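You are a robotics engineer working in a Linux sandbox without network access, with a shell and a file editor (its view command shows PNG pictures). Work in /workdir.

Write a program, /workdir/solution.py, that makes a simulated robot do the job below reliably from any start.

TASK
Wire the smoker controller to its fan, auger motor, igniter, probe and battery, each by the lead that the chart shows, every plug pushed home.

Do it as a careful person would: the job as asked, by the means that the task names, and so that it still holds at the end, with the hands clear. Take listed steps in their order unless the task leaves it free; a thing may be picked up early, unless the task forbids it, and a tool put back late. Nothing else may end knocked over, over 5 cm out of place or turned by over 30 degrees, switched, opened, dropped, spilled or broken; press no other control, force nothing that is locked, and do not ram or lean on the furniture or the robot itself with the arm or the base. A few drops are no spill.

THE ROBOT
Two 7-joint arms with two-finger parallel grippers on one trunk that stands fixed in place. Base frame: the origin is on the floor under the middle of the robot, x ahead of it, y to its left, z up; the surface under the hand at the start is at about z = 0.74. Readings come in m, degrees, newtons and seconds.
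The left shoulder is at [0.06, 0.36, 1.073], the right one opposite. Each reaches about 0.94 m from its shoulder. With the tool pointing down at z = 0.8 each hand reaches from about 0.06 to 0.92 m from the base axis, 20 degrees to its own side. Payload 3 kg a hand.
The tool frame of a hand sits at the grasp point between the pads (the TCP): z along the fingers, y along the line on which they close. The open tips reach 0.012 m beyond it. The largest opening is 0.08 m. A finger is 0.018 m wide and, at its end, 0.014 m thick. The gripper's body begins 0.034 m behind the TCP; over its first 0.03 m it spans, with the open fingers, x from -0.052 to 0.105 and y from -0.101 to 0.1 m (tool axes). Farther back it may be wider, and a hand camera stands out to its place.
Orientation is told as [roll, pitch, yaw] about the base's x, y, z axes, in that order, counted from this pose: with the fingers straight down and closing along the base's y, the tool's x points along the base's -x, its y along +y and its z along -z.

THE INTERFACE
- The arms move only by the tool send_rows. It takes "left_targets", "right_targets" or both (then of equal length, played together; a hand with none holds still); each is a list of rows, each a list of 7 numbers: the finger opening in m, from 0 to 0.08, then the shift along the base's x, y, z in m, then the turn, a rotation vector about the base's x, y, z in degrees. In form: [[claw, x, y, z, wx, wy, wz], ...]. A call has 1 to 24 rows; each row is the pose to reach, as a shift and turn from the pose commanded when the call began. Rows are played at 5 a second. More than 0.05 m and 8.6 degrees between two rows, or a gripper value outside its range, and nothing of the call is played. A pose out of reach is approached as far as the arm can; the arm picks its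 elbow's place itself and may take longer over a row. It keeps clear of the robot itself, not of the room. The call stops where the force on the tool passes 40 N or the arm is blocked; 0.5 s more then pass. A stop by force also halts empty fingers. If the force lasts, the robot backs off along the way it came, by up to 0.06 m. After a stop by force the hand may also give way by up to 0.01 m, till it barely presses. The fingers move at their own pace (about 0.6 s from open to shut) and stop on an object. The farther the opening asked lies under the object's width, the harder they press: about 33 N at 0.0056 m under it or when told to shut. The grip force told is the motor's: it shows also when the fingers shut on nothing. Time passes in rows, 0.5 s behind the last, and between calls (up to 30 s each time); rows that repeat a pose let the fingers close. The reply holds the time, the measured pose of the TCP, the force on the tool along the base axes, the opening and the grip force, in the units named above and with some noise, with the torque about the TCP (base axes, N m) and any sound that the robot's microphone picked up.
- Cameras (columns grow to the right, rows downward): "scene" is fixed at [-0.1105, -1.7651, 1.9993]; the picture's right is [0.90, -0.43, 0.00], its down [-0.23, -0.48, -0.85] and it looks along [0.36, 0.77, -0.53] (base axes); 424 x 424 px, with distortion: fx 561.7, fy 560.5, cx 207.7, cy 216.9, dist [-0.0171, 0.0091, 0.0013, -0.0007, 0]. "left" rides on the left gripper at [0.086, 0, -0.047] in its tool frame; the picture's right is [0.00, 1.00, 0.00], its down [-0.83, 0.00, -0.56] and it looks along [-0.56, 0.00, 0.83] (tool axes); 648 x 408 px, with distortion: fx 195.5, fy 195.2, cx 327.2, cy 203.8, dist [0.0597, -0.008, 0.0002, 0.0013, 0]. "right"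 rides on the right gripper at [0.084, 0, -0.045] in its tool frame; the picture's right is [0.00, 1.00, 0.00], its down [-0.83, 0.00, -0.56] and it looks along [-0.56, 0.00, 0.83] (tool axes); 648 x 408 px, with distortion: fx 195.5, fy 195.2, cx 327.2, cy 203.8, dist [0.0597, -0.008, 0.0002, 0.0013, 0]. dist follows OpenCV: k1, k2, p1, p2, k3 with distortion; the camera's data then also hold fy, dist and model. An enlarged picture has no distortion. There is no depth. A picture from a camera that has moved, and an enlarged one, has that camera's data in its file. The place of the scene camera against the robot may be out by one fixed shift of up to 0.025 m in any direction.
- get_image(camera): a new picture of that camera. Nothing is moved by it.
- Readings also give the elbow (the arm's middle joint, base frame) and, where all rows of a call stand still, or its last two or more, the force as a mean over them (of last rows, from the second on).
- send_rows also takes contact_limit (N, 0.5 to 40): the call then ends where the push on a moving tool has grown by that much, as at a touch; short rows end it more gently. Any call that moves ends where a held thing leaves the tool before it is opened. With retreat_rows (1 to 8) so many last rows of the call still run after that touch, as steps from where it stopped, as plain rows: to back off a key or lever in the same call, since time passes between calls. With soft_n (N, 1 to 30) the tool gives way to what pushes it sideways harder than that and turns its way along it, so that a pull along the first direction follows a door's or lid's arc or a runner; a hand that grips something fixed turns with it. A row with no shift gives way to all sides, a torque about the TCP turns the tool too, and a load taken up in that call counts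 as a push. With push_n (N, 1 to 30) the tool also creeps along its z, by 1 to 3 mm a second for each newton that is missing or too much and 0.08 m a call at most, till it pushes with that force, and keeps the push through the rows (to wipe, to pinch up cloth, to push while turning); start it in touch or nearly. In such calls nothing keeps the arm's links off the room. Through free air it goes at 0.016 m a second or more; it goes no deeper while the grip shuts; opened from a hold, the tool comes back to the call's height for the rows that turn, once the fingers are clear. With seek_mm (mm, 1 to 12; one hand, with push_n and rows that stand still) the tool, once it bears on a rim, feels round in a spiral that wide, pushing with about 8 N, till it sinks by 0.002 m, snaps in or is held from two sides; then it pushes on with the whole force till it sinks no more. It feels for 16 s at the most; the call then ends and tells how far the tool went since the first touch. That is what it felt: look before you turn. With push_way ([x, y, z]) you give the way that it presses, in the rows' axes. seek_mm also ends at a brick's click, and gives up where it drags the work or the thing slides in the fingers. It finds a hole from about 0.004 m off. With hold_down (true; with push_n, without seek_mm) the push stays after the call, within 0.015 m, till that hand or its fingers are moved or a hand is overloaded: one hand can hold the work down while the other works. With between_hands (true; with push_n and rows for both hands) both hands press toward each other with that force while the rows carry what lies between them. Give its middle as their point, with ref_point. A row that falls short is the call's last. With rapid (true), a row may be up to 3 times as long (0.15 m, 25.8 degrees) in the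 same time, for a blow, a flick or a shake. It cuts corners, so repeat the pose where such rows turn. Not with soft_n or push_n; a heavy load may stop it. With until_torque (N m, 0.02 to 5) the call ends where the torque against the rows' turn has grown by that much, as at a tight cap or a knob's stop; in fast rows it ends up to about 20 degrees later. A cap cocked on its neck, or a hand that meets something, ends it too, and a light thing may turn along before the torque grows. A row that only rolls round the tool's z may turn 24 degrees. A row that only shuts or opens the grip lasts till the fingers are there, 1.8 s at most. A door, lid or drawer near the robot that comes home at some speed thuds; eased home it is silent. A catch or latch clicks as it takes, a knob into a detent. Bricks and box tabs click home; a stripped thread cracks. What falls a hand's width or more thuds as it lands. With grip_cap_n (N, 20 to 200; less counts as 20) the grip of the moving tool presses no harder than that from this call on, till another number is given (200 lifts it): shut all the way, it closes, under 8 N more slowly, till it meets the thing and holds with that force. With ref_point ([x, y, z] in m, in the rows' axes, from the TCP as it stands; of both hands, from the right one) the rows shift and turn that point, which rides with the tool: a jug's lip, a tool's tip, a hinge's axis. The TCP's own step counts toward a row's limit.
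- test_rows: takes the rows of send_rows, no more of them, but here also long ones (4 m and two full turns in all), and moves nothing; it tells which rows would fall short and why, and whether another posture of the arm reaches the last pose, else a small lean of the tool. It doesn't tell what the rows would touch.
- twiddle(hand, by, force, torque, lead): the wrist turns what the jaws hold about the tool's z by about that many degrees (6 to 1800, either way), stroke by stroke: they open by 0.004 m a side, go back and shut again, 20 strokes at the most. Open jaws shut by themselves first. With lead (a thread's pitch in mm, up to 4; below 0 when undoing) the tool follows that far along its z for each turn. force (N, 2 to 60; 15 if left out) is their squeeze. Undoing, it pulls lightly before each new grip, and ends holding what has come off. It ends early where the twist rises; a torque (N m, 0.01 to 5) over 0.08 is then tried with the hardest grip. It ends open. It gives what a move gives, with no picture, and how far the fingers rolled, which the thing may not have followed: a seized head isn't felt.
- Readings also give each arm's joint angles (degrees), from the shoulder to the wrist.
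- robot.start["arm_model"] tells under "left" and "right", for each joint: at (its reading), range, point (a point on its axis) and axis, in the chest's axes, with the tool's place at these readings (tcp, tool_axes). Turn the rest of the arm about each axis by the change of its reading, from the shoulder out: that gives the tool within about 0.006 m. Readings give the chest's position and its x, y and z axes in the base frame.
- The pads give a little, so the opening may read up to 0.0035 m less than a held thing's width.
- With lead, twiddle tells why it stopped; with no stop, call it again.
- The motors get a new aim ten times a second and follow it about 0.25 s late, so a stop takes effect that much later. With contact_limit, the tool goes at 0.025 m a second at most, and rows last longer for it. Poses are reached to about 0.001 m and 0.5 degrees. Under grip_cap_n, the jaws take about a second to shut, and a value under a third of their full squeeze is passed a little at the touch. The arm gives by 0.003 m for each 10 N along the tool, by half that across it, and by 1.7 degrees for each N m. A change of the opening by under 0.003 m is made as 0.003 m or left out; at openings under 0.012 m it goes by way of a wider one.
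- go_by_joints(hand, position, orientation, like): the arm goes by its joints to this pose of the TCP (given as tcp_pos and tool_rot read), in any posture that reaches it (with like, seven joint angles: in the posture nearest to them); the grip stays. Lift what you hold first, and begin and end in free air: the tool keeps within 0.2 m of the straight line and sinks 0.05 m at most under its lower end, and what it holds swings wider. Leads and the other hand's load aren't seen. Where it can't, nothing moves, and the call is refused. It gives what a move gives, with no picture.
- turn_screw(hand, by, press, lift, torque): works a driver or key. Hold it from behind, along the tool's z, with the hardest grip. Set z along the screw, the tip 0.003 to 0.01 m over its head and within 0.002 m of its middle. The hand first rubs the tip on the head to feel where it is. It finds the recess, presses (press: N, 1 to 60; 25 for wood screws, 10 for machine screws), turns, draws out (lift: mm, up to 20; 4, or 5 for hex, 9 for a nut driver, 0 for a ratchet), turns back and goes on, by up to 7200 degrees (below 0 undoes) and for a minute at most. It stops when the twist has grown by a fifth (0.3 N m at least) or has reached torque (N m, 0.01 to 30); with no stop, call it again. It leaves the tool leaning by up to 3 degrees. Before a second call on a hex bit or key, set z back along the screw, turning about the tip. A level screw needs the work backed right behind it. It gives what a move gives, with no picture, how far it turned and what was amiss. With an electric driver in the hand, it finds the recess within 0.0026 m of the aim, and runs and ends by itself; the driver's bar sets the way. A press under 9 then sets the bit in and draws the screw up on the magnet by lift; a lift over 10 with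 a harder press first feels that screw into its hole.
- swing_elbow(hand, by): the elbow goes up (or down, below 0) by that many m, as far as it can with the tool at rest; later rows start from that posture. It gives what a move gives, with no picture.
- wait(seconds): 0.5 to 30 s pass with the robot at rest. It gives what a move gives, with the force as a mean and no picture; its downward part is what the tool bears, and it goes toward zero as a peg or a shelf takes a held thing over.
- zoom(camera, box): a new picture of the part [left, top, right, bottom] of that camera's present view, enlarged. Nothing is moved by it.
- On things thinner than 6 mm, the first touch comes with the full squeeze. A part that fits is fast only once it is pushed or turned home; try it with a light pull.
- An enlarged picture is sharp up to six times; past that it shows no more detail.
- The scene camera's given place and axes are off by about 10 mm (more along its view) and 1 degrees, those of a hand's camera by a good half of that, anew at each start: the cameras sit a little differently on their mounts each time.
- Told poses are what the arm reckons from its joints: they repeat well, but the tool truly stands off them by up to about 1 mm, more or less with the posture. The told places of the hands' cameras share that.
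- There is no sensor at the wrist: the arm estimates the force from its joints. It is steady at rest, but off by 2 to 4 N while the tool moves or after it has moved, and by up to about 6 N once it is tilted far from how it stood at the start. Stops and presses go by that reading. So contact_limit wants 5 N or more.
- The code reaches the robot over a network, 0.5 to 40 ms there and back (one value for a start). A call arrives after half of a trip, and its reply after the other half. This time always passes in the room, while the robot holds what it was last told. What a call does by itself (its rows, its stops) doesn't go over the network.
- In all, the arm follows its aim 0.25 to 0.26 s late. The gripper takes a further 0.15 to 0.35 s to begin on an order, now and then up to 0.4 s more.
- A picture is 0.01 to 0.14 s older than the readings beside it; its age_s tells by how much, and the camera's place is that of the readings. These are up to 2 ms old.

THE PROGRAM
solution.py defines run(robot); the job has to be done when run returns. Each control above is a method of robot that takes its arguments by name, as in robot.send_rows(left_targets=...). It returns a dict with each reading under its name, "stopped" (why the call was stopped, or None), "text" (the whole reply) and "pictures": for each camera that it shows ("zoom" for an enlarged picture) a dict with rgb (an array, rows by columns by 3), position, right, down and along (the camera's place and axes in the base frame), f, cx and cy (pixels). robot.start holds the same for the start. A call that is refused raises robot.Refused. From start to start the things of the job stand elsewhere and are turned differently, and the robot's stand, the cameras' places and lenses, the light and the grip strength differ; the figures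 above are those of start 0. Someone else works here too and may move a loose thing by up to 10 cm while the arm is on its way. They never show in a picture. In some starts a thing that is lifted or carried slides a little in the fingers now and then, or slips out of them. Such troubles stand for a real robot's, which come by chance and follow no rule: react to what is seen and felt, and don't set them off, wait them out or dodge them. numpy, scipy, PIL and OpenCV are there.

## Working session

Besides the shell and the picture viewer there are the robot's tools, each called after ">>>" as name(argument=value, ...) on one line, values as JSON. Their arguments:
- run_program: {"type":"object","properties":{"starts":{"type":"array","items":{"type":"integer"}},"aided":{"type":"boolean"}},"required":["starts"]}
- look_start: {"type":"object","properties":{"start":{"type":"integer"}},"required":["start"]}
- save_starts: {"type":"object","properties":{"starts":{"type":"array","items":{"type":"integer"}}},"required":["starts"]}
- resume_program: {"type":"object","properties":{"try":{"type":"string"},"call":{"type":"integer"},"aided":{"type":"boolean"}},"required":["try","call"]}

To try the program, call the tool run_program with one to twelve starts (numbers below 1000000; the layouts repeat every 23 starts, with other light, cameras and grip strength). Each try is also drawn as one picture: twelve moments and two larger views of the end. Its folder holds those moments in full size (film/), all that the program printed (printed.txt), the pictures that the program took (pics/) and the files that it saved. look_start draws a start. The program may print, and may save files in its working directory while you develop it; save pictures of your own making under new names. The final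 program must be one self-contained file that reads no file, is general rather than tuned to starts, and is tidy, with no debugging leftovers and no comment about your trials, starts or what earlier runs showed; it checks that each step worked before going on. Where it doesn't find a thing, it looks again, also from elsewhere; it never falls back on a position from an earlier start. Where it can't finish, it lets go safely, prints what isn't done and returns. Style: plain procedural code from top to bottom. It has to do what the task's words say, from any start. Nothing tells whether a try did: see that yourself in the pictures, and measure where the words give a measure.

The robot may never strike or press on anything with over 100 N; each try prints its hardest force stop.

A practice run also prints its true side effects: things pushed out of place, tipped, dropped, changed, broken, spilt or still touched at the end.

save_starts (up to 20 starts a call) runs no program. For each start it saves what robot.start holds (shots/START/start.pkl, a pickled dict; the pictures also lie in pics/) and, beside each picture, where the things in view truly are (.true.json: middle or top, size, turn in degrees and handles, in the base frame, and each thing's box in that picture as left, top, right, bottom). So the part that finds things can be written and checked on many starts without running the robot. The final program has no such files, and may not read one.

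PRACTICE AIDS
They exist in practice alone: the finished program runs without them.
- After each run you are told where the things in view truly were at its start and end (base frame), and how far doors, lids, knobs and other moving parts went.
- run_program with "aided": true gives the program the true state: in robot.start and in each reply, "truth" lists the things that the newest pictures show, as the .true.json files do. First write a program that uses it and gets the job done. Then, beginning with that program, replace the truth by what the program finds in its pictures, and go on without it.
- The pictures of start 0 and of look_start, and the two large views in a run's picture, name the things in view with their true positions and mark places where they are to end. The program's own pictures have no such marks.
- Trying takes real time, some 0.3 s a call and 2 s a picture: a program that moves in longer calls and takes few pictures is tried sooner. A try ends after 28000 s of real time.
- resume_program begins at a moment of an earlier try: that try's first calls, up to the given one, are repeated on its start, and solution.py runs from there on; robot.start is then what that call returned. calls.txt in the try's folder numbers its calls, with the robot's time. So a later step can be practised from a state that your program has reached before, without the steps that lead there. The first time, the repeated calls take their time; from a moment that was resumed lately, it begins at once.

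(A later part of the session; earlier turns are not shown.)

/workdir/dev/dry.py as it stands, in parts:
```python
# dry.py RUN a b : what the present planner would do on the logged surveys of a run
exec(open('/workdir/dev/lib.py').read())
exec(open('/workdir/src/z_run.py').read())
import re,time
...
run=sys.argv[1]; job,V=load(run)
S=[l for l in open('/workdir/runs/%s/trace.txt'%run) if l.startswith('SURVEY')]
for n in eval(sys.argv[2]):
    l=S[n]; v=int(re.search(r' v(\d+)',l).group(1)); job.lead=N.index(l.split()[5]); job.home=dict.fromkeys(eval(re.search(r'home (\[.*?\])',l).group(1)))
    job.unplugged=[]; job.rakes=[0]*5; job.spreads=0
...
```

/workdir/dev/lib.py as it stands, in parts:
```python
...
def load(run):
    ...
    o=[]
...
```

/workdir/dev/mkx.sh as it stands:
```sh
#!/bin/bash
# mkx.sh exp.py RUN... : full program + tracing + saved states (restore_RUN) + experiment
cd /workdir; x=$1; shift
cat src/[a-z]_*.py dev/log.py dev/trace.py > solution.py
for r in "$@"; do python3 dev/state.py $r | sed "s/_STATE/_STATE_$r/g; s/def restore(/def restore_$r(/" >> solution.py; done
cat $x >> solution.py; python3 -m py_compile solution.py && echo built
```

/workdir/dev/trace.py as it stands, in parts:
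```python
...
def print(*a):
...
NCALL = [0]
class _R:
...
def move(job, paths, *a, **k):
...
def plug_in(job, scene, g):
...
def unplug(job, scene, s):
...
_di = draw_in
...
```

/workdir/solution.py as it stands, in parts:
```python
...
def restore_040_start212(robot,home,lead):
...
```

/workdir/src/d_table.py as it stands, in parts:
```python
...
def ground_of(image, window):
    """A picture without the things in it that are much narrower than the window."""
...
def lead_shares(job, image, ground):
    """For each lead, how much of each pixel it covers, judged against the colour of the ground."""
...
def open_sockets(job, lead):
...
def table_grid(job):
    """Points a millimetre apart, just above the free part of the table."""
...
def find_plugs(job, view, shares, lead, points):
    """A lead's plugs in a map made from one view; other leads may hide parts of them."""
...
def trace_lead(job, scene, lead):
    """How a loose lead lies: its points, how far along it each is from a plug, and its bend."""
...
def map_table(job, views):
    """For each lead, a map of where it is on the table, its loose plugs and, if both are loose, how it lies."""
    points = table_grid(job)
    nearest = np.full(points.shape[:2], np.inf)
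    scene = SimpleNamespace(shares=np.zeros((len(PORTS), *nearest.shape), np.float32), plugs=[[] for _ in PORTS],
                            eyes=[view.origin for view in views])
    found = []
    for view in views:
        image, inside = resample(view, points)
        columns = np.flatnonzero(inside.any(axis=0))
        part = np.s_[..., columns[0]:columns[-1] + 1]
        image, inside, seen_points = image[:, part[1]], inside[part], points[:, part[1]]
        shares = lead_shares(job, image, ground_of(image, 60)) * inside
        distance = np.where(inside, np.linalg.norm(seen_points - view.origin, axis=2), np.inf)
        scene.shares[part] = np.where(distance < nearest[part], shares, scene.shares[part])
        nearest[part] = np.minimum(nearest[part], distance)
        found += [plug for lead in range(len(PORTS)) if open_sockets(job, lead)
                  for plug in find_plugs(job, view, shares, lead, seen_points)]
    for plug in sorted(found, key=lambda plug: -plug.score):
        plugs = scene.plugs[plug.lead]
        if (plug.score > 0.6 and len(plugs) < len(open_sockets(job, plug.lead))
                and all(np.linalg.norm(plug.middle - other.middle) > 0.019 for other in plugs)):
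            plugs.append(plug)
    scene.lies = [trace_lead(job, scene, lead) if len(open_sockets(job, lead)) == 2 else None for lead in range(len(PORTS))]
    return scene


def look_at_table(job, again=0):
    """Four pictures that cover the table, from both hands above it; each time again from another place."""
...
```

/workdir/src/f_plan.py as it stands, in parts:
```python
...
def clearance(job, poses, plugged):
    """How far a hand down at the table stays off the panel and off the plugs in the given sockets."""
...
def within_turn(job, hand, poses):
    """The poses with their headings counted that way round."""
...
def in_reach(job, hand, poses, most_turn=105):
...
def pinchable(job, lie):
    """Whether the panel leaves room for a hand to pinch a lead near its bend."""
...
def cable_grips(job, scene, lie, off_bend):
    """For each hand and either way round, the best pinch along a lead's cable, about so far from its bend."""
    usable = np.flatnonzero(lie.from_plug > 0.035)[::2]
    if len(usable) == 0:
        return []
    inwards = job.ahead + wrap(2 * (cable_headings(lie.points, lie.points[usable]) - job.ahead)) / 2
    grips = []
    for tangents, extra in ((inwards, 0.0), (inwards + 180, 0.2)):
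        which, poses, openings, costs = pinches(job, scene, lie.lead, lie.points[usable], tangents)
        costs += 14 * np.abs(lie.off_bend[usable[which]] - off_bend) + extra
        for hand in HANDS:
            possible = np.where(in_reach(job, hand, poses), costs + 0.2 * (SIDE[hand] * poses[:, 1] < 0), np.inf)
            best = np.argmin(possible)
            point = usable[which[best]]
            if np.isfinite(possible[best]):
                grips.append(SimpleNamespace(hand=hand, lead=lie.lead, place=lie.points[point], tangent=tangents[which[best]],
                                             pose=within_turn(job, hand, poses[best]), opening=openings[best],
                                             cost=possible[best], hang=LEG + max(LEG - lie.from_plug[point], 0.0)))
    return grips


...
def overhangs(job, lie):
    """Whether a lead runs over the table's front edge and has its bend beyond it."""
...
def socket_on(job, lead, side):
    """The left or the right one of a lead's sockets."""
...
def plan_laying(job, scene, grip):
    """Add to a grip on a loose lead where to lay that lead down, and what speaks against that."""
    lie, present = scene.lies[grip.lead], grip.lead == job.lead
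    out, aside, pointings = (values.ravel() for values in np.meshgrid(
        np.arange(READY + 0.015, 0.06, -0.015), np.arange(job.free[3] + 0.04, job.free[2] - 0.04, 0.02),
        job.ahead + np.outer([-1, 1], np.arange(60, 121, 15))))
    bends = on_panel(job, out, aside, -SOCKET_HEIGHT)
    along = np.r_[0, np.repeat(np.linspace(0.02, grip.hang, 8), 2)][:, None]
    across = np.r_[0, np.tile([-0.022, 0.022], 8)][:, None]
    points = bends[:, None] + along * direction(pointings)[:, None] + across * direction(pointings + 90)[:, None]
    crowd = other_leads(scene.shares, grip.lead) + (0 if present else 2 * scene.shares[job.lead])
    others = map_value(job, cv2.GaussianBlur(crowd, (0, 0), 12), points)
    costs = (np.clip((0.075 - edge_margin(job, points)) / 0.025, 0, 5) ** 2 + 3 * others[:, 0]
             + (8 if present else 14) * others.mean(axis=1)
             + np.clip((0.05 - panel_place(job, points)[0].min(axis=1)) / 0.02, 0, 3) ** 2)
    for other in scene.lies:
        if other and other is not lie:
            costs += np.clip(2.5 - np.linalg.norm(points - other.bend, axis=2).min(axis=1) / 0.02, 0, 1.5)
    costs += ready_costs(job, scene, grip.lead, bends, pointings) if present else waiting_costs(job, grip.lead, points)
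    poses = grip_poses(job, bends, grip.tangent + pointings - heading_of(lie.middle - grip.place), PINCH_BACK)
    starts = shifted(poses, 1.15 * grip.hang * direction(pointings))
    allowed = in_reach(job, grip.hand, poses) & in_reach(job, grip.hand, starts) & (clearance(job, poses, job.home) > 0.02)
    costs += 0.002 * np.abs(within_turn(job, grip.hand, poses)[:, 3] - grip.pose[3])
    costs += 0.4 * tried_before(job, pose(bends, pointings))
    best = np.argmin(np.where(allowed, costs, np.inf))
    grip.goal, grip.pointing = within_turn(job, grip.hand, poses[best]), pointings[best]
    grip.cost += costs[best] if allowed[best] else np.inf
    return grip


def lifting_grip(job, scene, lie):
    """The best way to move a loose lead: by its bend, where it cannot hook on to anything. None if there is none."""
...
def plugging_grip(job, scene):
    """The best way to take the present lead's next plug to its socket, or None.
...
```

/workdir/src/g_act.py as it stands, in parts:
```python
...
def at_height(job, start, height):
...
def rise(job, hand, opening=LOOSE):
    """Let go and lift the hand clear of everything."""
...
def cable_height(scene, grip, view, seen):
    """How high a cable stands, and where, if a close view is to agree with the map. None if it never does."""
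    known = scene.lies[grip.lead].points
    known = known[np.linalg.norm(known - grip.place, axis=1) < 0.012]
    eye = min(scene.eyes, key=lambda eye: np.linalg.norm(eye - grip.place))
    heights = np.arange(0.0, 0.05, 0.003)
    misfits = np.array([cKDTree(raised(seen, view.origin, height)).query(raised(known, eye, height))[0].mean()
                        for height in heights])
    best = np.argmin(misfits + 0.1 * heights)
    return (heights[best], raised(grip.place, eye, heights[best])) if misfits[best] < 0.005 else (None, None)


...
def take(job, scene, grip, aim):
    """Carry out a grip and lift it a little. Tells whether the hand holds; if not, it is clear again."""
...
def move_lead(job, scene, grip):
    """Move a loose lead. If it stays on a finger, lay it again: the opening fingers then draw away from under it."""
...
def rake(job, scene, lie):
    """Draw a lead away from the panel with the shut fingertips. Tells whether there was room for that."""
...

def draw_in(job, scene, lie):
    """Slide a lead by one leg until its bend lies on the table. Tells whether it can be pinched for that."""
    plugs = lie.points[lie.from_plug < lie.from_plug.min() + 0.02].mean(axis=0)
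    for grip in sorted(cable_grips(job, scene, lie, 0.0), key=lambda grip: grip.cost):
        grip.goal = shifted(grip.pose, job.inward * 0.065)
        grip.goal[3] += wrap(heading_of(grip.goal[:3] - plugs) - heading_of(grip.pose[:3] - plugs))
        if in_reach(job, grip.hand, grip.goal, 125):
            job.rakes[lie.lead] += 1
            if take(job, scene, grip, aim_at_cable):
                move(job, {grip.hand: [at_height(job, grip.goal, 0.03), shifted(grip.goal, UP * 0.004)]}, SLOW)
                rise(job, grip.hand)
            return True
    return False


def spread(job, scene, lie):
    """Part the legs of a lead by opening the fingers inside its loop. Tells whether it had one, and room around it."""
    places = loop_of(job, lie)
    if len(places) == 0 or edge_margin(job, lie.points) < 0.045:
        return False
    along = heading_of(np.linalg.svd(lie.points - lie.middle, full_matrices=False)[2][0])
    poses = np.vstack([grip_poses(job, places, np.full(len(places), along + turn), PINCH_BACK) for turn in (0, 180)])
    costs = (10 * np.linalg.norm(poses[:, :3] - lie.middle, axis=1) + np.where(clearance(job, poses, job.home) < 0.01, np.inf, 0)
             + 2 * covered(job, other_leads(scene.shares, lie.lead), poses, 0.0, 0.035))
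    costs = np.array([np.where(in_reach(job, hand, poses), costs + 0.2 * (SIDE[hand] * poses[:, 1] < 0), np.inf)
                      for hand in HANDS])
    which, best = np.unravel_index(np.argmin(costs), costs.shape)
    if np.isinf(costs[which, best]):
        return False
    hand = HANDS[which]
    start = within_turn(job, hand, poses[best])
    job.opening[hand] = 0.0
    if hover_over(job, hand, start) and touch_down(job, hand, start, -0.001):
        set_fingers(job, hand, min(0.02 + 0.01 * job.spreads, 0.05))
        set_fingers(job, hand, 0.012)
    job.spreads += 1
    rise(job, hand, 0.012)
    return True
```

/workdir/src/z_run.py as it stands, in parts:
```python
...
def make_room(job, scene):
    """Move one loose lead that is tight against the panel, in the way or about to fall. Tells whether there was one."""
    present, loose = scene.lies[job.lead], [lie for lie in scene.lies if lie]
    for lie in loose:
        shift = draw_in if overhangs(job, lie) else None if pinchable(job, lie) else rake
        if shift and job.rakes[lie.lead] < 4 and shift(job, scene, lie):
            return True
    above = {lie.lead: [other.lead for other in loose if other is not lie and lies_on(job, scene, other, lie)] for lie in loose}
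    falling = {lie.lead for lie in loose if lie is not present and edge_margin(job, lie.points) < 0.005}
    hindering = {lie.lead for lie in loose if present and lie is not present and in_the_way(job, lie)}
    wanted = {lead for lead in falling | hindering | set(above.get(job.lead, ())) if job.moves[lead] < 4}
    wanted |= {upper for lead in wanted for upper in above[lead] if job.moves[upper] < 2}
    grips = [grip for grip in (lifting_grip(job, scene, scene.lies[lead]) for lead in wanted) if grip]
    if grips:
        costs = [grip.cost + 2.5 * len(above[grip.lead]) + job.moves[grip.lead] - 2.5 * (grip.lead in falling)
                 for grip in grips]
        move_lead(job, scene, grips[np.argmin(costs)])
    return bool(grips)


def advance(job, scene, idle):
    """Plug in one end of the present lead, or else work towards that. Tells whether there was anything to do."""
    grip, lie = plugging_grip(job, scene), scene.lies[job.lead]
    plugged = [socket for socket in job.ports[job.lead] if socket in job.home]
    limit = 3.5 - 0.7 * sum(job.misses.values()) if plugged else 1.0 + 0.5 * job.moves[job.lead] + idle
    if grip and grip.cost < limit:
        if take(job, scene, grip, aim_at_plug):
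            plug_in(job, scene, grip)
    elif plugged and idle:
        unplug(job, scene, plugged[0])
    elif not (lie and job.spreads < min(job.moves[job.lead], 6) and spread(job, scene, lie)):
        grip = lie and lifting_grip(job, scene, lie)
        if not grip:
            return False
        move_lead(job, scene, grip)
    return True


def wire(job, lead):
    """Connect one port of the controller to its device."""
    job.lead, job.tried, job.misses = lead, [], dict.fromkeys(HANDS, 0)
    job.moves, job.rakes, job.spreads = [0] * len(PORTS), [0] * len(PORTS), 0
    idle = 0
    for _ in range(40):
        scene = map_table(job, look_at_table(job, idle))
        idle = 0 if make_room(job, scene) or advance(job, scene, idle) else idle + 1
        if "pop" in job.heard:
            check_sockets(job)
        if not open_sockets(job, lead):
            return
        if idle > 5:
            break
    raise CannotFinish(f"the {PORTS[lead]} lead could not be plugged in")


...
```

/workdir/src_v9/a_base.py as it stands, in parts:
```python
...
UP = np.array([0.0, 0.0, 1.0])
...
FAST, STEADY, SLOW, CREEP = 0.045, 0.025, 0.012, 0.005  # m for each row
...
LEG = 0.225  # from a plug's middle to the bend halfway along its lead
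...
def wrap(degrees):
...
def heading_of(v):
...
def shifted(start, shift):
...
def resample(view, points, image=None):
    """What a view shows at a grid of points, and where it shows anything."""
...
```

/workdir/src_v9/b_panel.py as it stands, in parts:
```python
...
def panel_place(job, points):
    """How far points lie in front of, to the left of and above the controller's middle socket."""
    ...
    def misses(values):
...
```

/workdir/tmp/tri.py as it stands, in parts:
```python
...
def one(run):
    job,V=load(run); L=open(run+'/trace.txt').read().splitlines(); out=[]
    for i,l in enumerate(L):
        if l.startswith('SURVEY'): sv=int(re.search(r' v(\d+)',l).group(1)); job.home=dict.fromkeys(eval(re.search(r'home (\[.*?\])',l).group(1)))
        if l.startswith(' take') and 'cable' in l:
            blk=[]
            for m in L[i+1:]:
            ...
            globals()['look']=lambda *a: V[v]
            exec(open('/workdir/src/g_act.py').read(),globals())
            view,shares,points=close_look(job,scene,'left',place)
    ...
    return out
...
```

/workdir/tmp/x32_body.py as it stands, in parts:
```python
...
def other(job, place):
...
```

View /workdir/tmp/m.png

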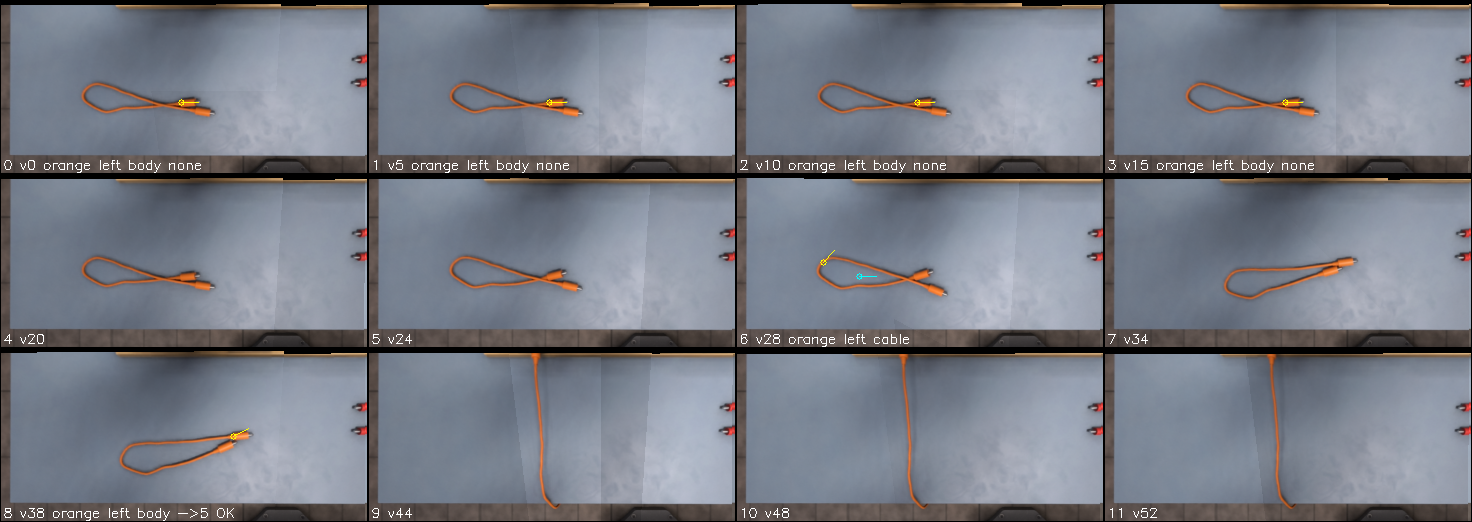

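```bash
cd /workdir; python3 - <<'E'
p='src/g_act.py'; s=open(p).read()
a=s.index('def draw_in('); b=s.index('def spread(')
s=s[:a]+'''def draw_in(job, scene, lie, shift):
    """Pinch a lead that hangs over the front edge and slide it on to the table. Tells whether there was a grip for that."""
    plugs = lie.points[lie.from_plug < lie.from_plug.min() + 0.02].mean(axis=0)
    for grip in sorted(cable_grips(job, scene, lie, 0.0), key=lambda grip: grip.cost):
        grip.goal = shifted(grip.pose, shift)
        grip.goal[3] += np.clip(wrap(heading_of(grip.goal[:3] - plugs) - heading_of(grip.pose[:3] - plugs)), -20, 20)
        if in_reach(job, grip.hand, grip.goal, 125) and clearance(job, grip.goal[None], job.home)[0] > 0.01:
            job.rakes[lie.lead] += 1
            if take(job, scene, grip, aim_at_cable):
                move(job, {grip.hand: [at_height(job, grip.goal, 0.03), shifted(grip.goal, UP * 0.004)]}, CREEP, contact_limit=10)
                rise(job, grip.hand)
            return True
    return False


'''+s[b:]
s=s.replace('''    known = scene.lies[grip.lead].points
    known = known[np.linalg.norm(known - grip.place, axis=1) < 0.012]
''','''    known = grip.lie.points[np.linalg.norm(grip.lie.points - grip.place, axis=1) < 0.012]
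''')
open(p,'w').write(s)
p='src/f_plan.py'; s=open(p).read()
s=s.replace('''                grips.append(SimpleNamespace(hand=hand, lead=lie.lead, place=lie.points[point], tangent=tangents[which[best]],
                                             pose=within_turn(job, hand, poses[best]), opening=openings[best],
                                             cost=possible[best], hang=LEG + max(LEG - lie.from_plug[point], 0.0)))
''','''                grips.append(SimpleNamespace(hand=hand, lead=lie.lead, lie=lie, place=lie.points[point],
                                             tangent=tangents[which[best]], pose=within_turn(job, hand, poses[best]),
                                             opening=openings[best], cost=possible[best],
                                             hang=LEG + max(LEG - lie.from_plug[point], 0.0)))
''')
s=s.replace('''    lie, present = scene.lies[grip.lead], grip.lead == job.lead
''','''    lie, present = grip.lie, grip.lead == job.lead
''')
open(p,'w').write(s)
p='src/z_run.py'; s=open(p).read()
s=s.replace('''    for lie in loose:
        shift = draw_in if overhangs(job, lie) else None if pinchable(job, lie) else rake
        if shift and job.rakes[lie.lead] < 4 and shift(job, scene, lie):
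            return True
''','''    for lie in loose:
        if job.rakes[lie.lead] < 4 and (draw_in(job, scene, lie, 0.065 * job.inward) if overhangs(job, lie)
                                        else not pinchable(job, lie) and rake(job, scene, lie)):
            return True
''')
a=s.index('def advance('); b=s.index('def wire(')
s=s[:a]+'''def haul_back(job, scene, socket):
    """Bring back the loose end of the present lead if it hangs over the front edge. Tells whether it did hang there."""
    lie = trace_lead(job, scene, job.lead)
    if lie is None or scene.plugs[job.lead] or job.rakes[job.lead] >= 8:
        return False
    lie.off_bend = job.free[1] - panel_place(job, lie.points)[0]
    outwards = job.left if socket == socket_on(job, job.lead, 1) else -job.left
    return lie.off_bend.min() < 0.005 and draw_in(job, scene, lie, 0.11 * job.inward + 0.15 * outwards)


def advance(job, scene, idle):
    """Plug in one end of the present lead, or else work towards that. Tells whether there was anything to do."""
    grip, lie = plugging_grip(job, scene), scene.lies[job.lead]
    plugged = [socket for socket in job.ports[job.lead] if socket in job.home]
    limit = 3.5 - 0.7 * sum(job.misses.values()) if plugged else 1.0 + 0.5 * job.moves[job.lead] + idle
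    if grip and grip.cost < limit:
        if take(job, scene, grip, aim_at_plug):
            plug_in(job, scene, grip)
    elif plugged:
        if not haul_back(job, scene, plugged[0]):
            if not idle:
                return False
            unplug(job, scene, plugged[0])
    elif not (lie and job.spreads < min(job.moves[job.lead], 6) and spread(job, scene, lie)):
        grip = lie and lifting_grip(job, scene, lie)
        if not grip:
            return False
        move_lead(job, scene, grip)
    return True


'''+s[b:]
open(p,'w').write(s)
p='dev/trace.py'; s=open(p).read()
s=s.replace('''def draw_in(job, scene, lie):
    n = NCALL[0]; r = _di(job, scene, lie)''','''def draw_in(job, scene, lie, shift):
    n = NCALL[0]; r = _di(job, scene, lie, shift)''')
open(p,'w').write(s)
E
python3 dev/dry.py 042_start212 "[9]"; head -3 runs/042_start212/calls.txt; sed -n '300,310p' runs/042_start212/calls.txt | cut -c1-150; wc -l runs/042_start212/calls.txt
```

```text
9 o [1, 2, 2, 2, 2] dinf  1.3s
1 1.8 s send_rows
2 1.8 s zoom
3 3.4 s send_rows
300 473.6 s send_rows
301 475.5 s send_rows
302 478.3 s send_rows
303 478.3 s zoom
304 478.4 s zoom
305 478.4 s zoom
306 478.4 s zoom
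307 480.8 s send_rows
308 480.8 s zoom
309 480.9 s zoom
310 480.9 s zoom
331 runs/042_start212/calls.txt
```

```bash
cd /workdir; grep SURVEY runs/042_start212/trace.txt | sed -n '9,14p' | cut -c1-110; cat > tmp/fp.py <<'E'
# false plugs at plugged sockets: for all half-plugged surveys, candidates near the panel
exec(open('/workdir/dev/lib.py').read())
import re
N=['orange','red','purple','green','white']
for run in sys.argv[1:]:
    job,V=load(run)
    for n,l in enumerate(l for l in open('/workdir/runs/%s/trace.txt'%run) if l.startswith('SURVEY')):
        v=int(re.search(r' v(\d+)',l).group(1)); lead=N.index(l.split()[5]); job.home=dict.fromkeys(eval(re.search(r'home (\[.*?\])',l).group(1)))
        if len(open_sockets(job,lead))!=1: continue
        points=table_grid(job); found=[]
        for view in V[v:v+4]:
            image, inside = resample(view, points)
            columns = np.flatnonzero(inside.any(axis=0)); part = np.s_[..., columns[0]:columns[-1] + 1]
            image, inside, seen_points = image[:, part[1]], inside[part], points[:, part[1]]
            shares = lead_shares(job, image, ground_of(image, 60)) * inside
            found+=find_plugs(job,view,shares,lead,seen_points)
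        s=[k for k in job.ports[lead] if k in job.home][0]
        print(run,n,N[lead][0],' '.join('(%.3f %+.3f h%.0f s%.2f)'%(panel_place(job,p.middle)[0],(p.middle-job.sockets[s])@job.left,p.heading,p.score) for p in sorted(found,key=lambda p:-p.score) if p.score>0.45))
E
python3 tmp/fp.py 042_start212 040_start204 040_start205 040_start206
```

```text
SURVEY #97 v38 t438 lead orange home [] o(0.167 +0.258 h-71) o(0.145 +0.230 h-86) r(0.136 +0.011 h92) r(0.094 
SURVEY #123 v44 t478 lead orange home [5] o(0.018 +0.359 h1) r(0.136 +0.011 h92) r(0.095 +0.003 h93) p(0.075 -
SURVEY #128 v48 t481 lead orange home [5] o(0.018 +0.360 h1) r(0.136 +0.011 h92) r(0.094 +0.010 h93) p(0.075 -
SURVEY #133 v52 t483 lead orange home [5] o(0.018 +0.360 h1) r(0.136 +0.011 h92) r(0.094 +0.010 h93) p(0.075 -
SURVEY #138 v56 t486 lead orange home [5] o(0.018 +0.360 h1) r(0.136 +0.011 h92) r(0.094 +0.010 h93) p(0.075 -
SURVEY #143 v60 t488 lead orange home [5] o(0.018 +0.360 h1) r(0.136 +0.011 h92) r(0.094 +0.010 h93) p(0.075 -
042_start212 9 o (0.018 +0.015 h1 s0.61) (0.018 +0.015 h1 s0.61)
042_start212 10 o (0.018 +0.015 h1 s0.61) (0.018 +0.015 h1 s0.60)
042_start212 11 o (0.018 +0.015 h1 s0.61) (0.018 +0.015 h1 s0.60)
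042_start212 12 o (0.018 +0.015 h1 s0.61) (0.018 +0.015 h1 s0.60)
042_start212 13 o (0.018 +0.015 h1 s0.61) (0.018 +0.015 h1 s0.60)
042_start212 14 o (0.018 +0.015 h1 s0.61) (0.018 +0.015 h1 s0.60)
040_start204 7 o (0.184 -0.073 h-82 s1.00) (0.184 -0.073 h-82 s1.00) (0.018 +0.015 h-2 s0.65) (0.018 +0.015 h-2 s0.64)
040_start204 11 r (0.182 -0.072 h-102 s1.00) (0.179 -0.054 h-104 s0.80) (0.018 -0.005 h-10 s0.59) (0.018 -0.005 h-10 s0.58) (0.181 -0.078 h-105 s0.46)
040_start204 14 p (0.193 -0.167 h-77 s0.89) (0.192 -0.166 h-77 s0.88) (0.017 -0.043 h-14 s0.56) (0.017 +0.029 h4 s0.54)
040_start204 17 g (0.201 +0.075 h112 s0.96) (0.201 +0.075 h112 s0.96) (0.018 -0.005 h1 s0.59)
040_start204 20 w (0.201 +0.081 h96 s0.96) (0.201 +0.081 h96 s0.93) (0.018 -0.020 h1 s0.61) (0.018 -0.020 h1 s0.59)
040_start205 5 o (0.211 -0.074 h-92 s1.00) (0.211 -0.075 h-92 s1.00) (0.018 +0.016 h-2 s0.66) (0.018 +0.016 h-2 s0.65) (0.160 +0.124 h24 s0.62)
040_start205 10 r (0.218 +0.045 h96 s1.00) (0.216 +0.050 h96 s0.98) (0.018 +0.041 h17 s0.65) (0.018 -0.030 h-0 s0.65) (0.134 -0.137 h0 s0.64)
040_start205 13 p (0.198 -0.101 h-96 s0.99) (0.198 -0.089 h-90 s0.81) (0.018 -0.043 h-17 s0.59) (0.018 +0.029 h0 s0.59)
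040_start205 15 g (0.223 +0.051 h114 s1.00) (0.223 +0.051 h114 s1.00)
040_start205 19 w (0.182 +0.071 h74 s0.94) (0.181 +0.072 h73 s0.94) (0.018 -0.020 h0 s0.63) (0.018 -0.020 h0 s0.63)
040_start206 4 o (0.195 -0.080 h-83 s1.00) (0.196 -0.080 h-83 s1.00) (0.018 +0.016 h-1 s0.66) (0.018 +0.016 h-2 s0.65) (0.154 +0.117 h128 s0.64)
040_start206 7 r (0.204 +0.057 h88 s1.00) (0.199 +0.061 h88 s0.98) (0.018 -0.028 h0 s0.65) (0.144 -0.129 h-2 s0.65) (0.018 +0.039 h18 s0.64)
040_start206 11 p (0.199 -0.110 h-83 s0.97) (0.203 -0.092 h-83 s0.82) (0.018 -0.042 h-12 s0.59)
040_start206 14 g (0.212 +0.031 h84 s1.00) (0.212 +0.031 h84 s1.00)
040_start206 17 w (0.203 -0.094 h-83 s0.97) (0.202 -0.095 h-81 s0.87) (0.018 -0.049 h-16 s0.65) (0.018 +0.022 h-4 s0.59)
```

```bash
cd /workdir; python3 - <<'E'
p='src/d_table.py'; s=open(p).read()
s=s.replace('''        if (plug.score > 0.6 and len(plugs) < len(open_sockets(job, plug.lead))
                and all(np.linalg.norm(plug.middle - other.middle) > 0.019 for other in plugs)):
''','''        plugged = [job.sockets[socket] for socket in job.ports[plug.lead] if socket in job.home]
        if (plug.score > 0.6 and len(plugs) + len(plugged) < 2
                and all(np.linalg.norm(plug.middle - other.middle) > 0.019 for other in plugs)
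                and all(np.linalg.norm(plug.middle - socket) > 0.07 for socket in plugged)):
''')
open(p,'w').write(s)
p='src/z_run.py'; s=open(p).read()
a=s.index('def haul_back('); b=s.index('def advance(')
s=s[:a]+'''def haul_back(job, scene, socket):
    """Draw the present lead back, to the outer side of its plugged end, if it hangs over the front edge."""
    lie = trace_lead(job, scene, job.lead)
    if lie is None or job.rakes[job.lead] >= 8:
        return False
    lie.off_bend = job.free[1] - panel_place(job, lie.points)[0]
    outwards = job.left if socket == socket_on(job, job.lead, 1) else -job.left
    aside = max(0.16 - (lie.points[np.argmin(lie.off_bend)] - job.sockets[socket]) @ outwards, 0.0)
    return lie.off_bend.min() < 0.005 and draw_in(job, scene, lie, 0.11 * job.inward + aside * outwards)


'''+s[b:]
open(p,'w').write(s)
E
python3 dev/dry.py 042_start212 "[9]"
cat > tmp/x56.py <<'E'
def run(robot):
    robot = _R(robot)
    job = restore_040_start212(robot, [5], 0)
    for _ in range(8):
        scene = map_table(job, look_at_table(job))
        make_room(job, scene) or advance(job, scene, 0)
        if not open_sockets(job, 0): break
    scene = map_table(job, look_at_table(job))
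E
dev/mkx.sh tmp/x56.py 040_start212
```

```text
9 o [0, 2, 2, 2, 2] dinf  DRAW l (0.256 +0.343 h24) o0.020 -> (0.146 +0.503 h4) c0.13  1.4s
built
```

>>> resume_program(try="042_start212", call=306)

```text
start 212: the program ran to its end; ended at 597 s after 76 calls; force stops 0; side effects: none; picture: runs/043_start212/film.png
truly, at the start (base frame, m): orange lead middle [0.534, -0.095, 0.741]; orange plug middle [0.582, -0.205, 0.746], turned -146.0 degrees; orange plug middle [0.618, -0.18, 0.746], turned -146.0 degrees; red lead middle [0.645, 0.271, 0.742]; red plug middle [0.62, 0.388, 0.746], turned 169.0 degrees; red plug middle [0.664, 0.389, 0.746], turned 29.0 degrees; purple lead middle [0.727, -0.231, 0.742]; purple plug middle [0.672, -0.337, 0.746], turned 59.0 degrees; purple plug middle [0.714, -0.35, 0.746], turned 156.0 degrees; green lead middle [0.735, 0.245, 0.742]; green plug middle [0.7, 0.359, 0.746], turned 67.0 degrees; green plug middle [0.744, 0.364, 0.746], turned 64.0 degrees; white lead middle [0.717, 0.026, 0.742]; white plug middle [0.708, 0.145, 0.746], turned 55.0 degrees; white plug middle [0.751, 0.14, 0.747], turned 52.0 degrees
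truly, at the end (base frame, m): orange lead middle [0.683, 0.264, 0.766]; orange plug middle [0.776, 0.395, 0.786], turned 89.0 degrees; orange plug middle [0.777, 0.134, 0.786], turned 89.0 degrees; red lead middle [0.677, -0.062, 0.743]; red plug middle [0.652, 0.057, 0.747], turned 160.0 degrees; red plug middle [0.695, 0.055, 0.747], turned 107.0 degrees; purple lead middle [0.728, -0.235, 0.742]; purple plug middle [0.673, -0.342, 0.747], turned 7.0 degrees; purple plug middle [0.714, -0.352, 0.747], turned 115.0 degrees; green lead middle [0.721, -0.407, 0.744]; green plug middle [0.678, -0.29, 0.748], turned -68.0 degrees; green plug middle [0.722, -0.292, 0.747], turned -57.0 degrees; white lead middle [0.629, -0.404, 0.743]; white plug middle [0.604, -0.286, 0.747], turned 176.0 degrees; white plug middle [0.645, -0.288, 0.747], turned 125.0 degrees; wiring chart middle [1.082, -0.041, 0.873], turned -84.0 degrees
```

```bash
cd /workdir; python3 dev/brief.py 043_start212; python3 dev/seq.py 043_start212 0 7 1.8 0.66 0
```

```text
0 #5 o: dinf | draw o L s=0.23 c0.18 H12 w=0.0027 z=4.4 DRAW orange True #5 Ul
1 #22 o: dinf | draw o L s=0.23 c0.11 H9 w=0.0025 z=1.8 DRAW orange True #22
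2 #37 o: dinf | draw o L s=0.23 c0.12 H6 w=0.0047 z=-0.6 DRAW orange True #37
3 #52 o: d0.07 | run o L body c0.07 ->0 v20 p15(-2.5) p23(-1.1) p27(3.1)! p27(3.1)
4 #76 o:
5 surveys
```

View /workdir/tmp/m.png

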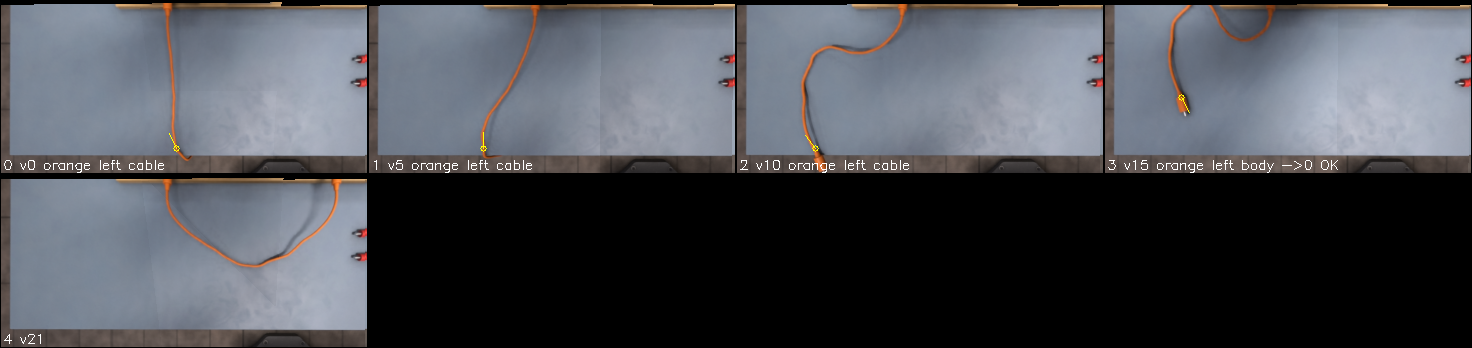

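```bash
cd /workdir; for n in 205 209 221; do echo "== $n"; python3 dev/brief.py 040_start$n | grep -E '!!|HOOKED|AGAIN|UNPL|None' | cut -c1-260; done; echo == 214; python3 dev/brief.py 040_start214 | cut -c1-200;  echo == 207; python3 dev/brief.py 040_start207 | cut -c1-170
```

```text
== 205
5 #145 o: d0.00 | wire o L body c0.00 ->0 v61 p15(-8.1) S23(-3.4 -0.0 -5.3) 10s p23(-3.1 -0.3 -5.2) p27(-2.9 -0.2 -5.4) R23(-3.5 -0.2 -7.3) !!#166 40N R23(-1.1 -0.0 -1.9) S23(-0.9 -0.2 -2.0) p23(-0.6 -0.3 -2.0) p27(-0.1 -0.3 -1.8) R23(-0.5 -0.4 -3.0) R23(3.1 -
== 209
8 #210 r: d0.45 | wire r L body c0.45 ->1 v79 p15(-3.1) p23(-1.0 0.9 -2.8) p27(1.3 0.8 -2.1) R23(1.6 0.7 -2.3) R23(8.0 1.1 4.3) !!#231 stopped in row 2 (left hand): the held thing left the tool; the commanded pose is now the  S23(-1.0 6.5 1.4) 7s !!#232 40N p2
== 221
17 #399 g: d0.00 | wire g R body c0.00 ->2 v133 p15(-0.3) p23(-0.1) p27(-0.1) R23(-0.8 -1.5 -1.6) !!#415 44N R23(4.9 -1.5 4.3)! p23(4.9 -1.4 4.2)
== 214

0 #41 o: | make g R s=0.23 c0.72
1 #61 o: | make p R s=0.22 c0.86 !!#73 40N move failed lay {'right': array([ 0., -9., 4., 0., 0., 0.])}
2 #81 o: | make r L s=0.23 c1.57
3 #101 o: | make p R s=0.23 c1.74
4 #121 o: dinf | adva o L s=0.21 c0.92
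5 #141 o: d0.25 | wire o L body c0.25 ->5 v61 p15(-1.4) p23(1.3)! p26(1.4)
6 #163 o: d0.00 | wire o L body c0.00 ->0 v67 p15(0.5)! p23(1.0)
7 #185 r: d2.26 | adva r R s=0.23 c1.04
8 #205 r: d0.08 | wire r L body c0.08 ->1 v79 p15(1.8)! p23(1.9)
9 #226 r: d0.79 | wire r L body c0.79 ->6 v85 p15(-3.3) p23(1.8)! p23(1.9)
10 #248 p: | make w L s=0.23 c1.10
11 #268 p: d8.96 | adva p R s=0.23 c0.23
12 #288 p: d0.07 | wire p R body c0.07 ->3 v103 p15(0.5)! p23(1.9)
13 #309 p: d0.00 | wire p R body c0.00 ->7 v109 p15(-2.7)! p23(-2.6)
14 #330 g: d3.16 | adva g R s=0.23 c0.41 H6
15 #350 g: d0.00 | wire g R body c0.00 ->8 v121 p15(-4.0) p23(0.7)! p23(0.8)
16 #372 g: d0.00 | wire g R body c0.00 ->2 v127 p15(1.3)! p23(1.4)
17 #393 w: dinf | adva w L s=0.21 c2.79
18 #413 w: dinf | adva w R s=0.23 c1.13
19 #435 w: dinf | adva w R s=0.20 c0.64
20 #455 w: dinf | adva w R s=0.23 c0.86 H6
21 #475 w: dinf | adva w R s=0.23 c0.92 H9 w=0.0020 z=2.0
22 #495 w: dinf | adva w R s=0.23 c0.98 H6 Ur
23 #517 w: dinf | adva w R s=0.20 c0.99
24 #537 w: dinf | adva w R s=0.21 c0.87
25 #557 w: d0.55 | wire w R body c0.55 ->9 v181 p15(-4.1) p23(-0.3)! p26(-0.2)
26 #579 w: d0.43 | wire w R body c0.43 ->4 v187 p15(-2.6) p23(2.7)! p23(2.7) CHECK [0, 1, 2, 3, 4, 5, 6, 7, 8, 9] t996 All five leads are plugged in at both ends.
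== 207

0 #41 o: RAKE red False #41 | make r R s=0.19 c1.97
1 #61 o: | make g L s=0.23 c1.65 Ul
2 #83 o: dinf | adva o L s=0.23 c0.72
3 #103 o: d0.00 | wire o L body c0.00 ->5 v49 p15(-1.0) p23(0.3) p27(2.1) R23(3.1 -0.8 -3.5) R23(9.4)! p24(11.5) move failed rise {'left': array([ 2., 1., 4., 0., 1., -0.
4 #128 o: d0.00 | wire o L body c0.00 ->0 v55 p15(2.3)! p23(3.5)
5 #149 r: | make p R s=0.23 c0.14
6 #169 r: d10.90 | adva r R s=0.21 c2.78
7 #189 r: dinf | adva r L s=0.21 c1.60 H24 w=0.0027 z=17.2
8 #211 r: d2.75 | adva r L s=0.19 c0.83 H15 w=0.0031 z=7.8
9 #231 r: d0.61 | wire r L body c0.61 ->6 v85 p15(-0.7)! p23(0.9)
10 #252 r: d0.00 | wire r L body c0.00 ->1 v91 p15(-0.7) p23(2.6)! p25(3.1) Ul
11 #276 p: | make w R s=0.22 c0.72
12 #296 p: d3.68 | adva p R s=0.23 c0.43
13 #316 p: d0.07 | wire p R body c0.07 ->3 v109 p15(-0.8) p23(4.2)! p27(4.3)
14 #338 p: d0.07 | wire p R body c0.07 ->7 v115 p15(0.4) p23(4.8)! p25(4.8)
15 #360 g: d8.58 | adva g L s=0.22 c1.77 HNone -> None
16 #369 g: d8.61 | adva g L s=0.20 c1.96
17 #389 g: dinf | adva g R s=0.20 c1.12
18 #410 g: dinf | adva g R s=0.21 c0.86
19 #430 g: d0.46 | wire g R body c0.46 ->8 v144 p15(-4.8) S23(-0.2) p23(1.1 0.9 -2.8) p27(3.4 0.8 -3.2) R23(4.1 0.9 -3.9) R23(9.0) S23(2.1) 18s p23(6.4 1.4 -5.0) p27(10.8
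20 #472 g: d2.47 | wire g R body c2.47 ->8 v150 p15(-4.9) S23(3.5 0.8 1.7)! p23(3.9 0.8 1.8)
21 #499 g: d0.00 | wire g R body c0.00 ->2 v156 p15(-1.2 1.2 1.6) p23(3.7)! p27(3.9)
22 #522 w: dinf | adva w R s=0.22 c0.49
23 #542 w: d0.00 | wire w R body c0.00 ->9 v168 p15(-0.3) p23(0.8) p27(0.8) R23(0.4 0.7 -2.5) R23(7.0 0.6 2.5)! p23(7.1 0.6 2.5)
24 #567 w: d0.00 | wire w R body c0.00 ->4 v174 p15(2.8)! p23(4.5) CHECK [0, 1, 2, 3, 4, 5, 6, 7, 8, 9] t1008 All five leads are plugged in at both ends.
```

```bash
cd /workdir; python3 dev/seq.py 040_start214 17 26 1.8 0.1 -0.62; python3 dev/brief.py 040_start209 8 10;  python3 dev/brief.py 040_start205 5 6; python3 dev/brief.py 040_start207 19 20
```

```text
27 surveys

8 #210 r: d0.45 | wire r L body c0.45 ->1 v79 p15(-3.1) p23(-1.0 0.9 -2.8) p27(1.3 0.8 -2.1) R23(1.6 0.7 -2.3) R23(8.0 1.1 4.3) !!#231 stopped in row 2 (left hand): the held thing left the tool; the commanded pose is now the  S23(-1.0 6.5 1.4) 7s !!#232 40N p23(9.9 6.5 1.2) p27(11.4 6.0 1.9) w=0.0000 z=38.7 AGAIN False
9 #245 r: dinf | adva r R s=0.23 c0.97
10 #265 r: d0.54 | wire r L body c0.54 ->1 v91 p15(-2.2) p23(2.5)! p24(3.5)

5 #145 o: d0.00 | wire o L body c0.00 ->0 v61 p15(-8.1) S23(-3.4 -0.0 -5.3) 10s p23(-3.1 -0.3 -5.2) p27(-2.9 -0.2 -5.4) R23(-3.5 -0.2 -7.3) !!#166 40N R23(-1.1 -0.0 -1.9) S23(-0.9 -0.2 -2.0) p23(-0.6 -0.3 -2.0) p27(-0.1 -0.3 -1.8) R23(-0.5 -0.4 -3.0) R23(3.1 -0.2 2.0)! p23(3.1 -0.1 1.9)
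6 #183 r: | make g R s=0.23 c0.28

19 #430 g: d0.46 | wire g R body c0.46 ->8 v144 p15(-4.8) S23(-0.2) p23(1.1 0.9 -2.8) p27(3.4 0.8 -3.2) R23(4.1 0.9 -3.9) R23(9.0) S23(2.1) 18s p23(6.4 1.4 -5.0) p27(10.8 1.4 -8.0) R23(12.9 1.3 -10.0) R23(14.6 1.4 -8.2) !!#465 stopped in row 5 (right hand): the force on the tool changed by as much as was asked; the  move failed touch_down {'right': array([ 2., 2., 12., -0., 0., -0.])}
20 #472 g: d2.47 | wire g R body c2.47 ->8 v150 p15(-4.9) S23(3.5 0.8 1.7)! p23(3.9 0.8 1.8)
```

View /workdir/tmp/m.png

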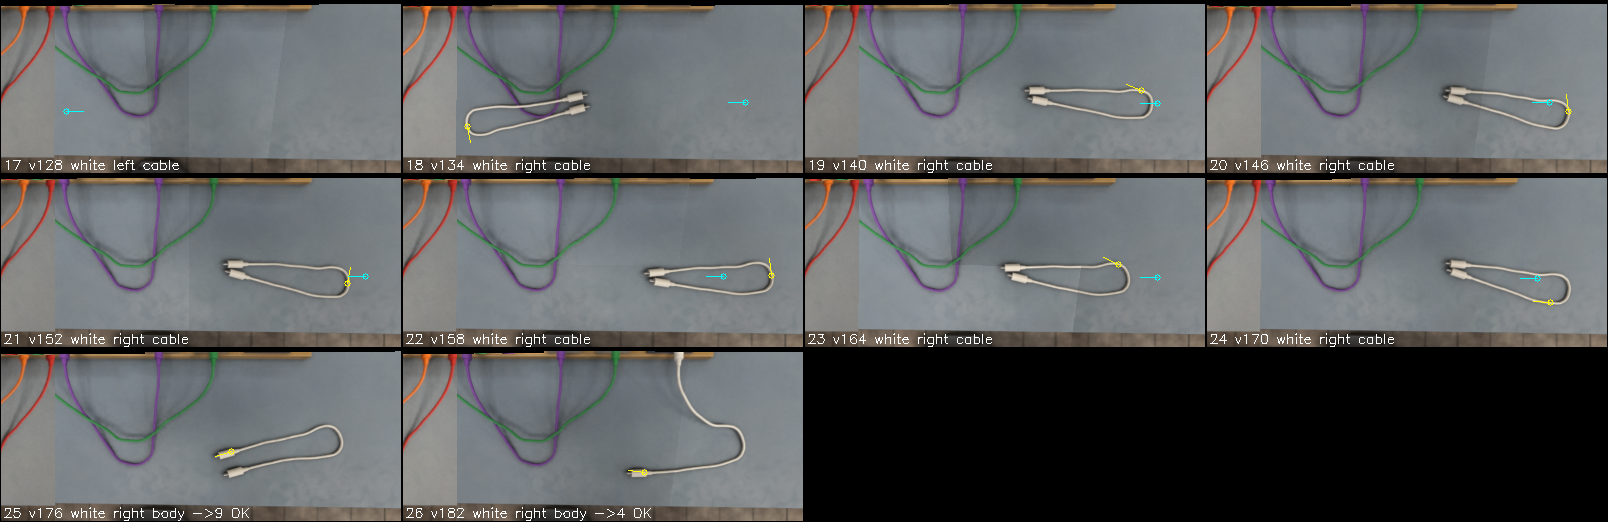

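```bash
cd /workdir; sed -i 's/job.spreads < min(job.moves\[job.lead\], 6)/job.spreads < min(2 * job.moves[job.lead], 8)/' src/z_run.py
cat > tmp/x57.py <<'E'
def run(robot):
    robot = _R(robot)
    job = restore_040_start214(robot, [0,1,2,3,5,6,7,8], 4)
    job.moves[4] = 1
    for _ in range(8):
        scene = map_table(job, look_at_table(job))
        make_room(job, scene) or advance(job, scene, 0)
        if not open_sockets(job, 4): break
    scene = map_table(job, look_at_table(job))
E
dev/mkx.sh tmp/x57.py 040_start214; cat tmp/lp.py
```

```text
built
exec(open('/workdir/dev/lib.py').read())
import re
N=['orange','red','purple','green','white']
for run,ns in (('040_start212',[4,5,6,7,12,13,14,20]),('033_start200',[23,24,25,27,29])):
    job,V=load(run); S=[l for l in open('/workdir/runs/%s/trace.txt'%run) if l.startswith('SURVEY')]
    for n in ns:
        l=S[n]; v=int(re.search(r' v(\d+)',l).group(1)); job.lead=N.index(l.split()[5]); job.home=dict.fromkeys(eval(re.search(r'home (\[.*?\])',l).group(1))); job.tried=[]
        scene=map_table(job,V[v:v+4]); lie=scene.lies[job.lead]; p=loop_of(job,lie)
        print(run,n,len(p), len(p) and np.round(panel_place(job,p[np.argmin(np.linalg.norm(p-lie.middle,axis=1))])[:2],3), np.round(panel_place(job,lie.bend)[:2],3), round(edge_margin(job,lie.points),3))
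```

>>> resume_program(try="040_start214", call=455)

```text
start 214: the program ran to its end; ended at 902 s after 108 calls; force stops 1, the hardest at 40 N; side effects: none; picture: runs/044_start214/film.png
truly, at the start (base frame, m): orange lead middle [0.713, -0.146, 0.743]; orange plug middle [0.632, -0.235, 0.746], turned -3.0 degrees; orange plug middle [0.67, -0.257, 0.747], turned -100.0 degrees; red lead middle [0.607, 0.181, 0.742]; red plug middle [0.561, 0.291, 0.746], turned -180.0 degrees; red plug middle [0.582, 0.295, 0.746], turned 76.0 degrees; purple lead middle [0.724, -0.265, 0.744]; purple plug middle [0.701, -0.382, 0.746], turned 180.0 degrees; purple plug middle [0.744, -0.384, 0.746], turned 179.0 degrees; green lead middle [0.645, 0.29, 0.742]; green plug middle [0.639, 0.409, 0.746], turned 142.0 degrees; green plug middle [0.683, 0.403, 0.746], turned 108.0 degrees; white lead middle [0.651, -0.072, 0.742]; white plug middle [0.666, 0.047, 0.746], turned 37.0 degrees; white plug middle [0.708, 0.033, 0.746], turned 3.0 degrees
truly, at the end (base frame, m): orange lead middle [0.683, 0.265, 0.764]; orange plug middle [0.777, 0.134, 0.786], turned -92.0 degrees; orange plug middle [0.777, 0.395, 0.786], turned 93.0 degrees; red lead middle [0.669, 0.18, 0.761]; red plug middle [0.777, 0.265, 0.786], turned 87.0 degrees; red plug middle [0.777, 0.092, 0.786], turned -83.0 degrees; purple lead middle [0.667, -0.074, 0.76]; purple plug middle [0.777, -0.14, 0.786], turned 93.0 degrees; purple plug middle [0.777, 0.008, 0.786], turned 93.0 degrees; green lead middle [0.686, -0.088, 0.769]; green plug middle [0.777, 0.05, 0.786], turned 87.0 degrees; green plug middle [0.777, -0.225, 0.786], turned -89.0 degrees; white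 lead middle [0.616, -0.39, 0.743]; white plug middle [0.608, -0.274, 0.747], turned -15.0 degrees; white plug middle [0.645, -0.275, 0.747], turned 143.0 degrees; wiring chart middle [1.088, 0.167, 0.873], turned -94.0 degrees
```

```bash
cd /workdir; python3 dev/brief.py 044_start214; python3 dev/seq.py 044_start214 0 8 1.5 -0.15 -0.62
```

```text
0 #5 w: dinf | adva w R s=0.23 c0.36 H6
1 #25 w: dinf SPREAD white 1 #25
2 #37 w: d2.19 SPREAD white 2 #37
3 #49 w: d0.71 | run w R body c0.71 !!#53 stopped in row 7 (right hand): the force on the tool changed by as much as was asked; the  move failed touch_down {'right': array([ 1., -0., 7., -0., 0., 0.])} -> None
4 #60 w: d1.41 | run w R body c1.41 !!#64 stopped in row 7 (right hand): the force on the tool changed by as much as was asked; the  move failed touch_down {'right': array([ 1., -1., 7., -0., 0., 0.])} -> None
5 #71 w: d1.91 | run w R body c1.91 w=0.0100 z=6.1 !!#77 stopped in row 2 (right hand): the held thing left the tool; the commanded pose is now the move failed take {'right': array([ 0., -0., -3., -0., -0., -0.])} -> None
6 #84 w: d2.80 SPREAD white 3 #84
7 #96 w: d2.32 SPREAD white 4 #96
8 #108 w:
9 surveys
```

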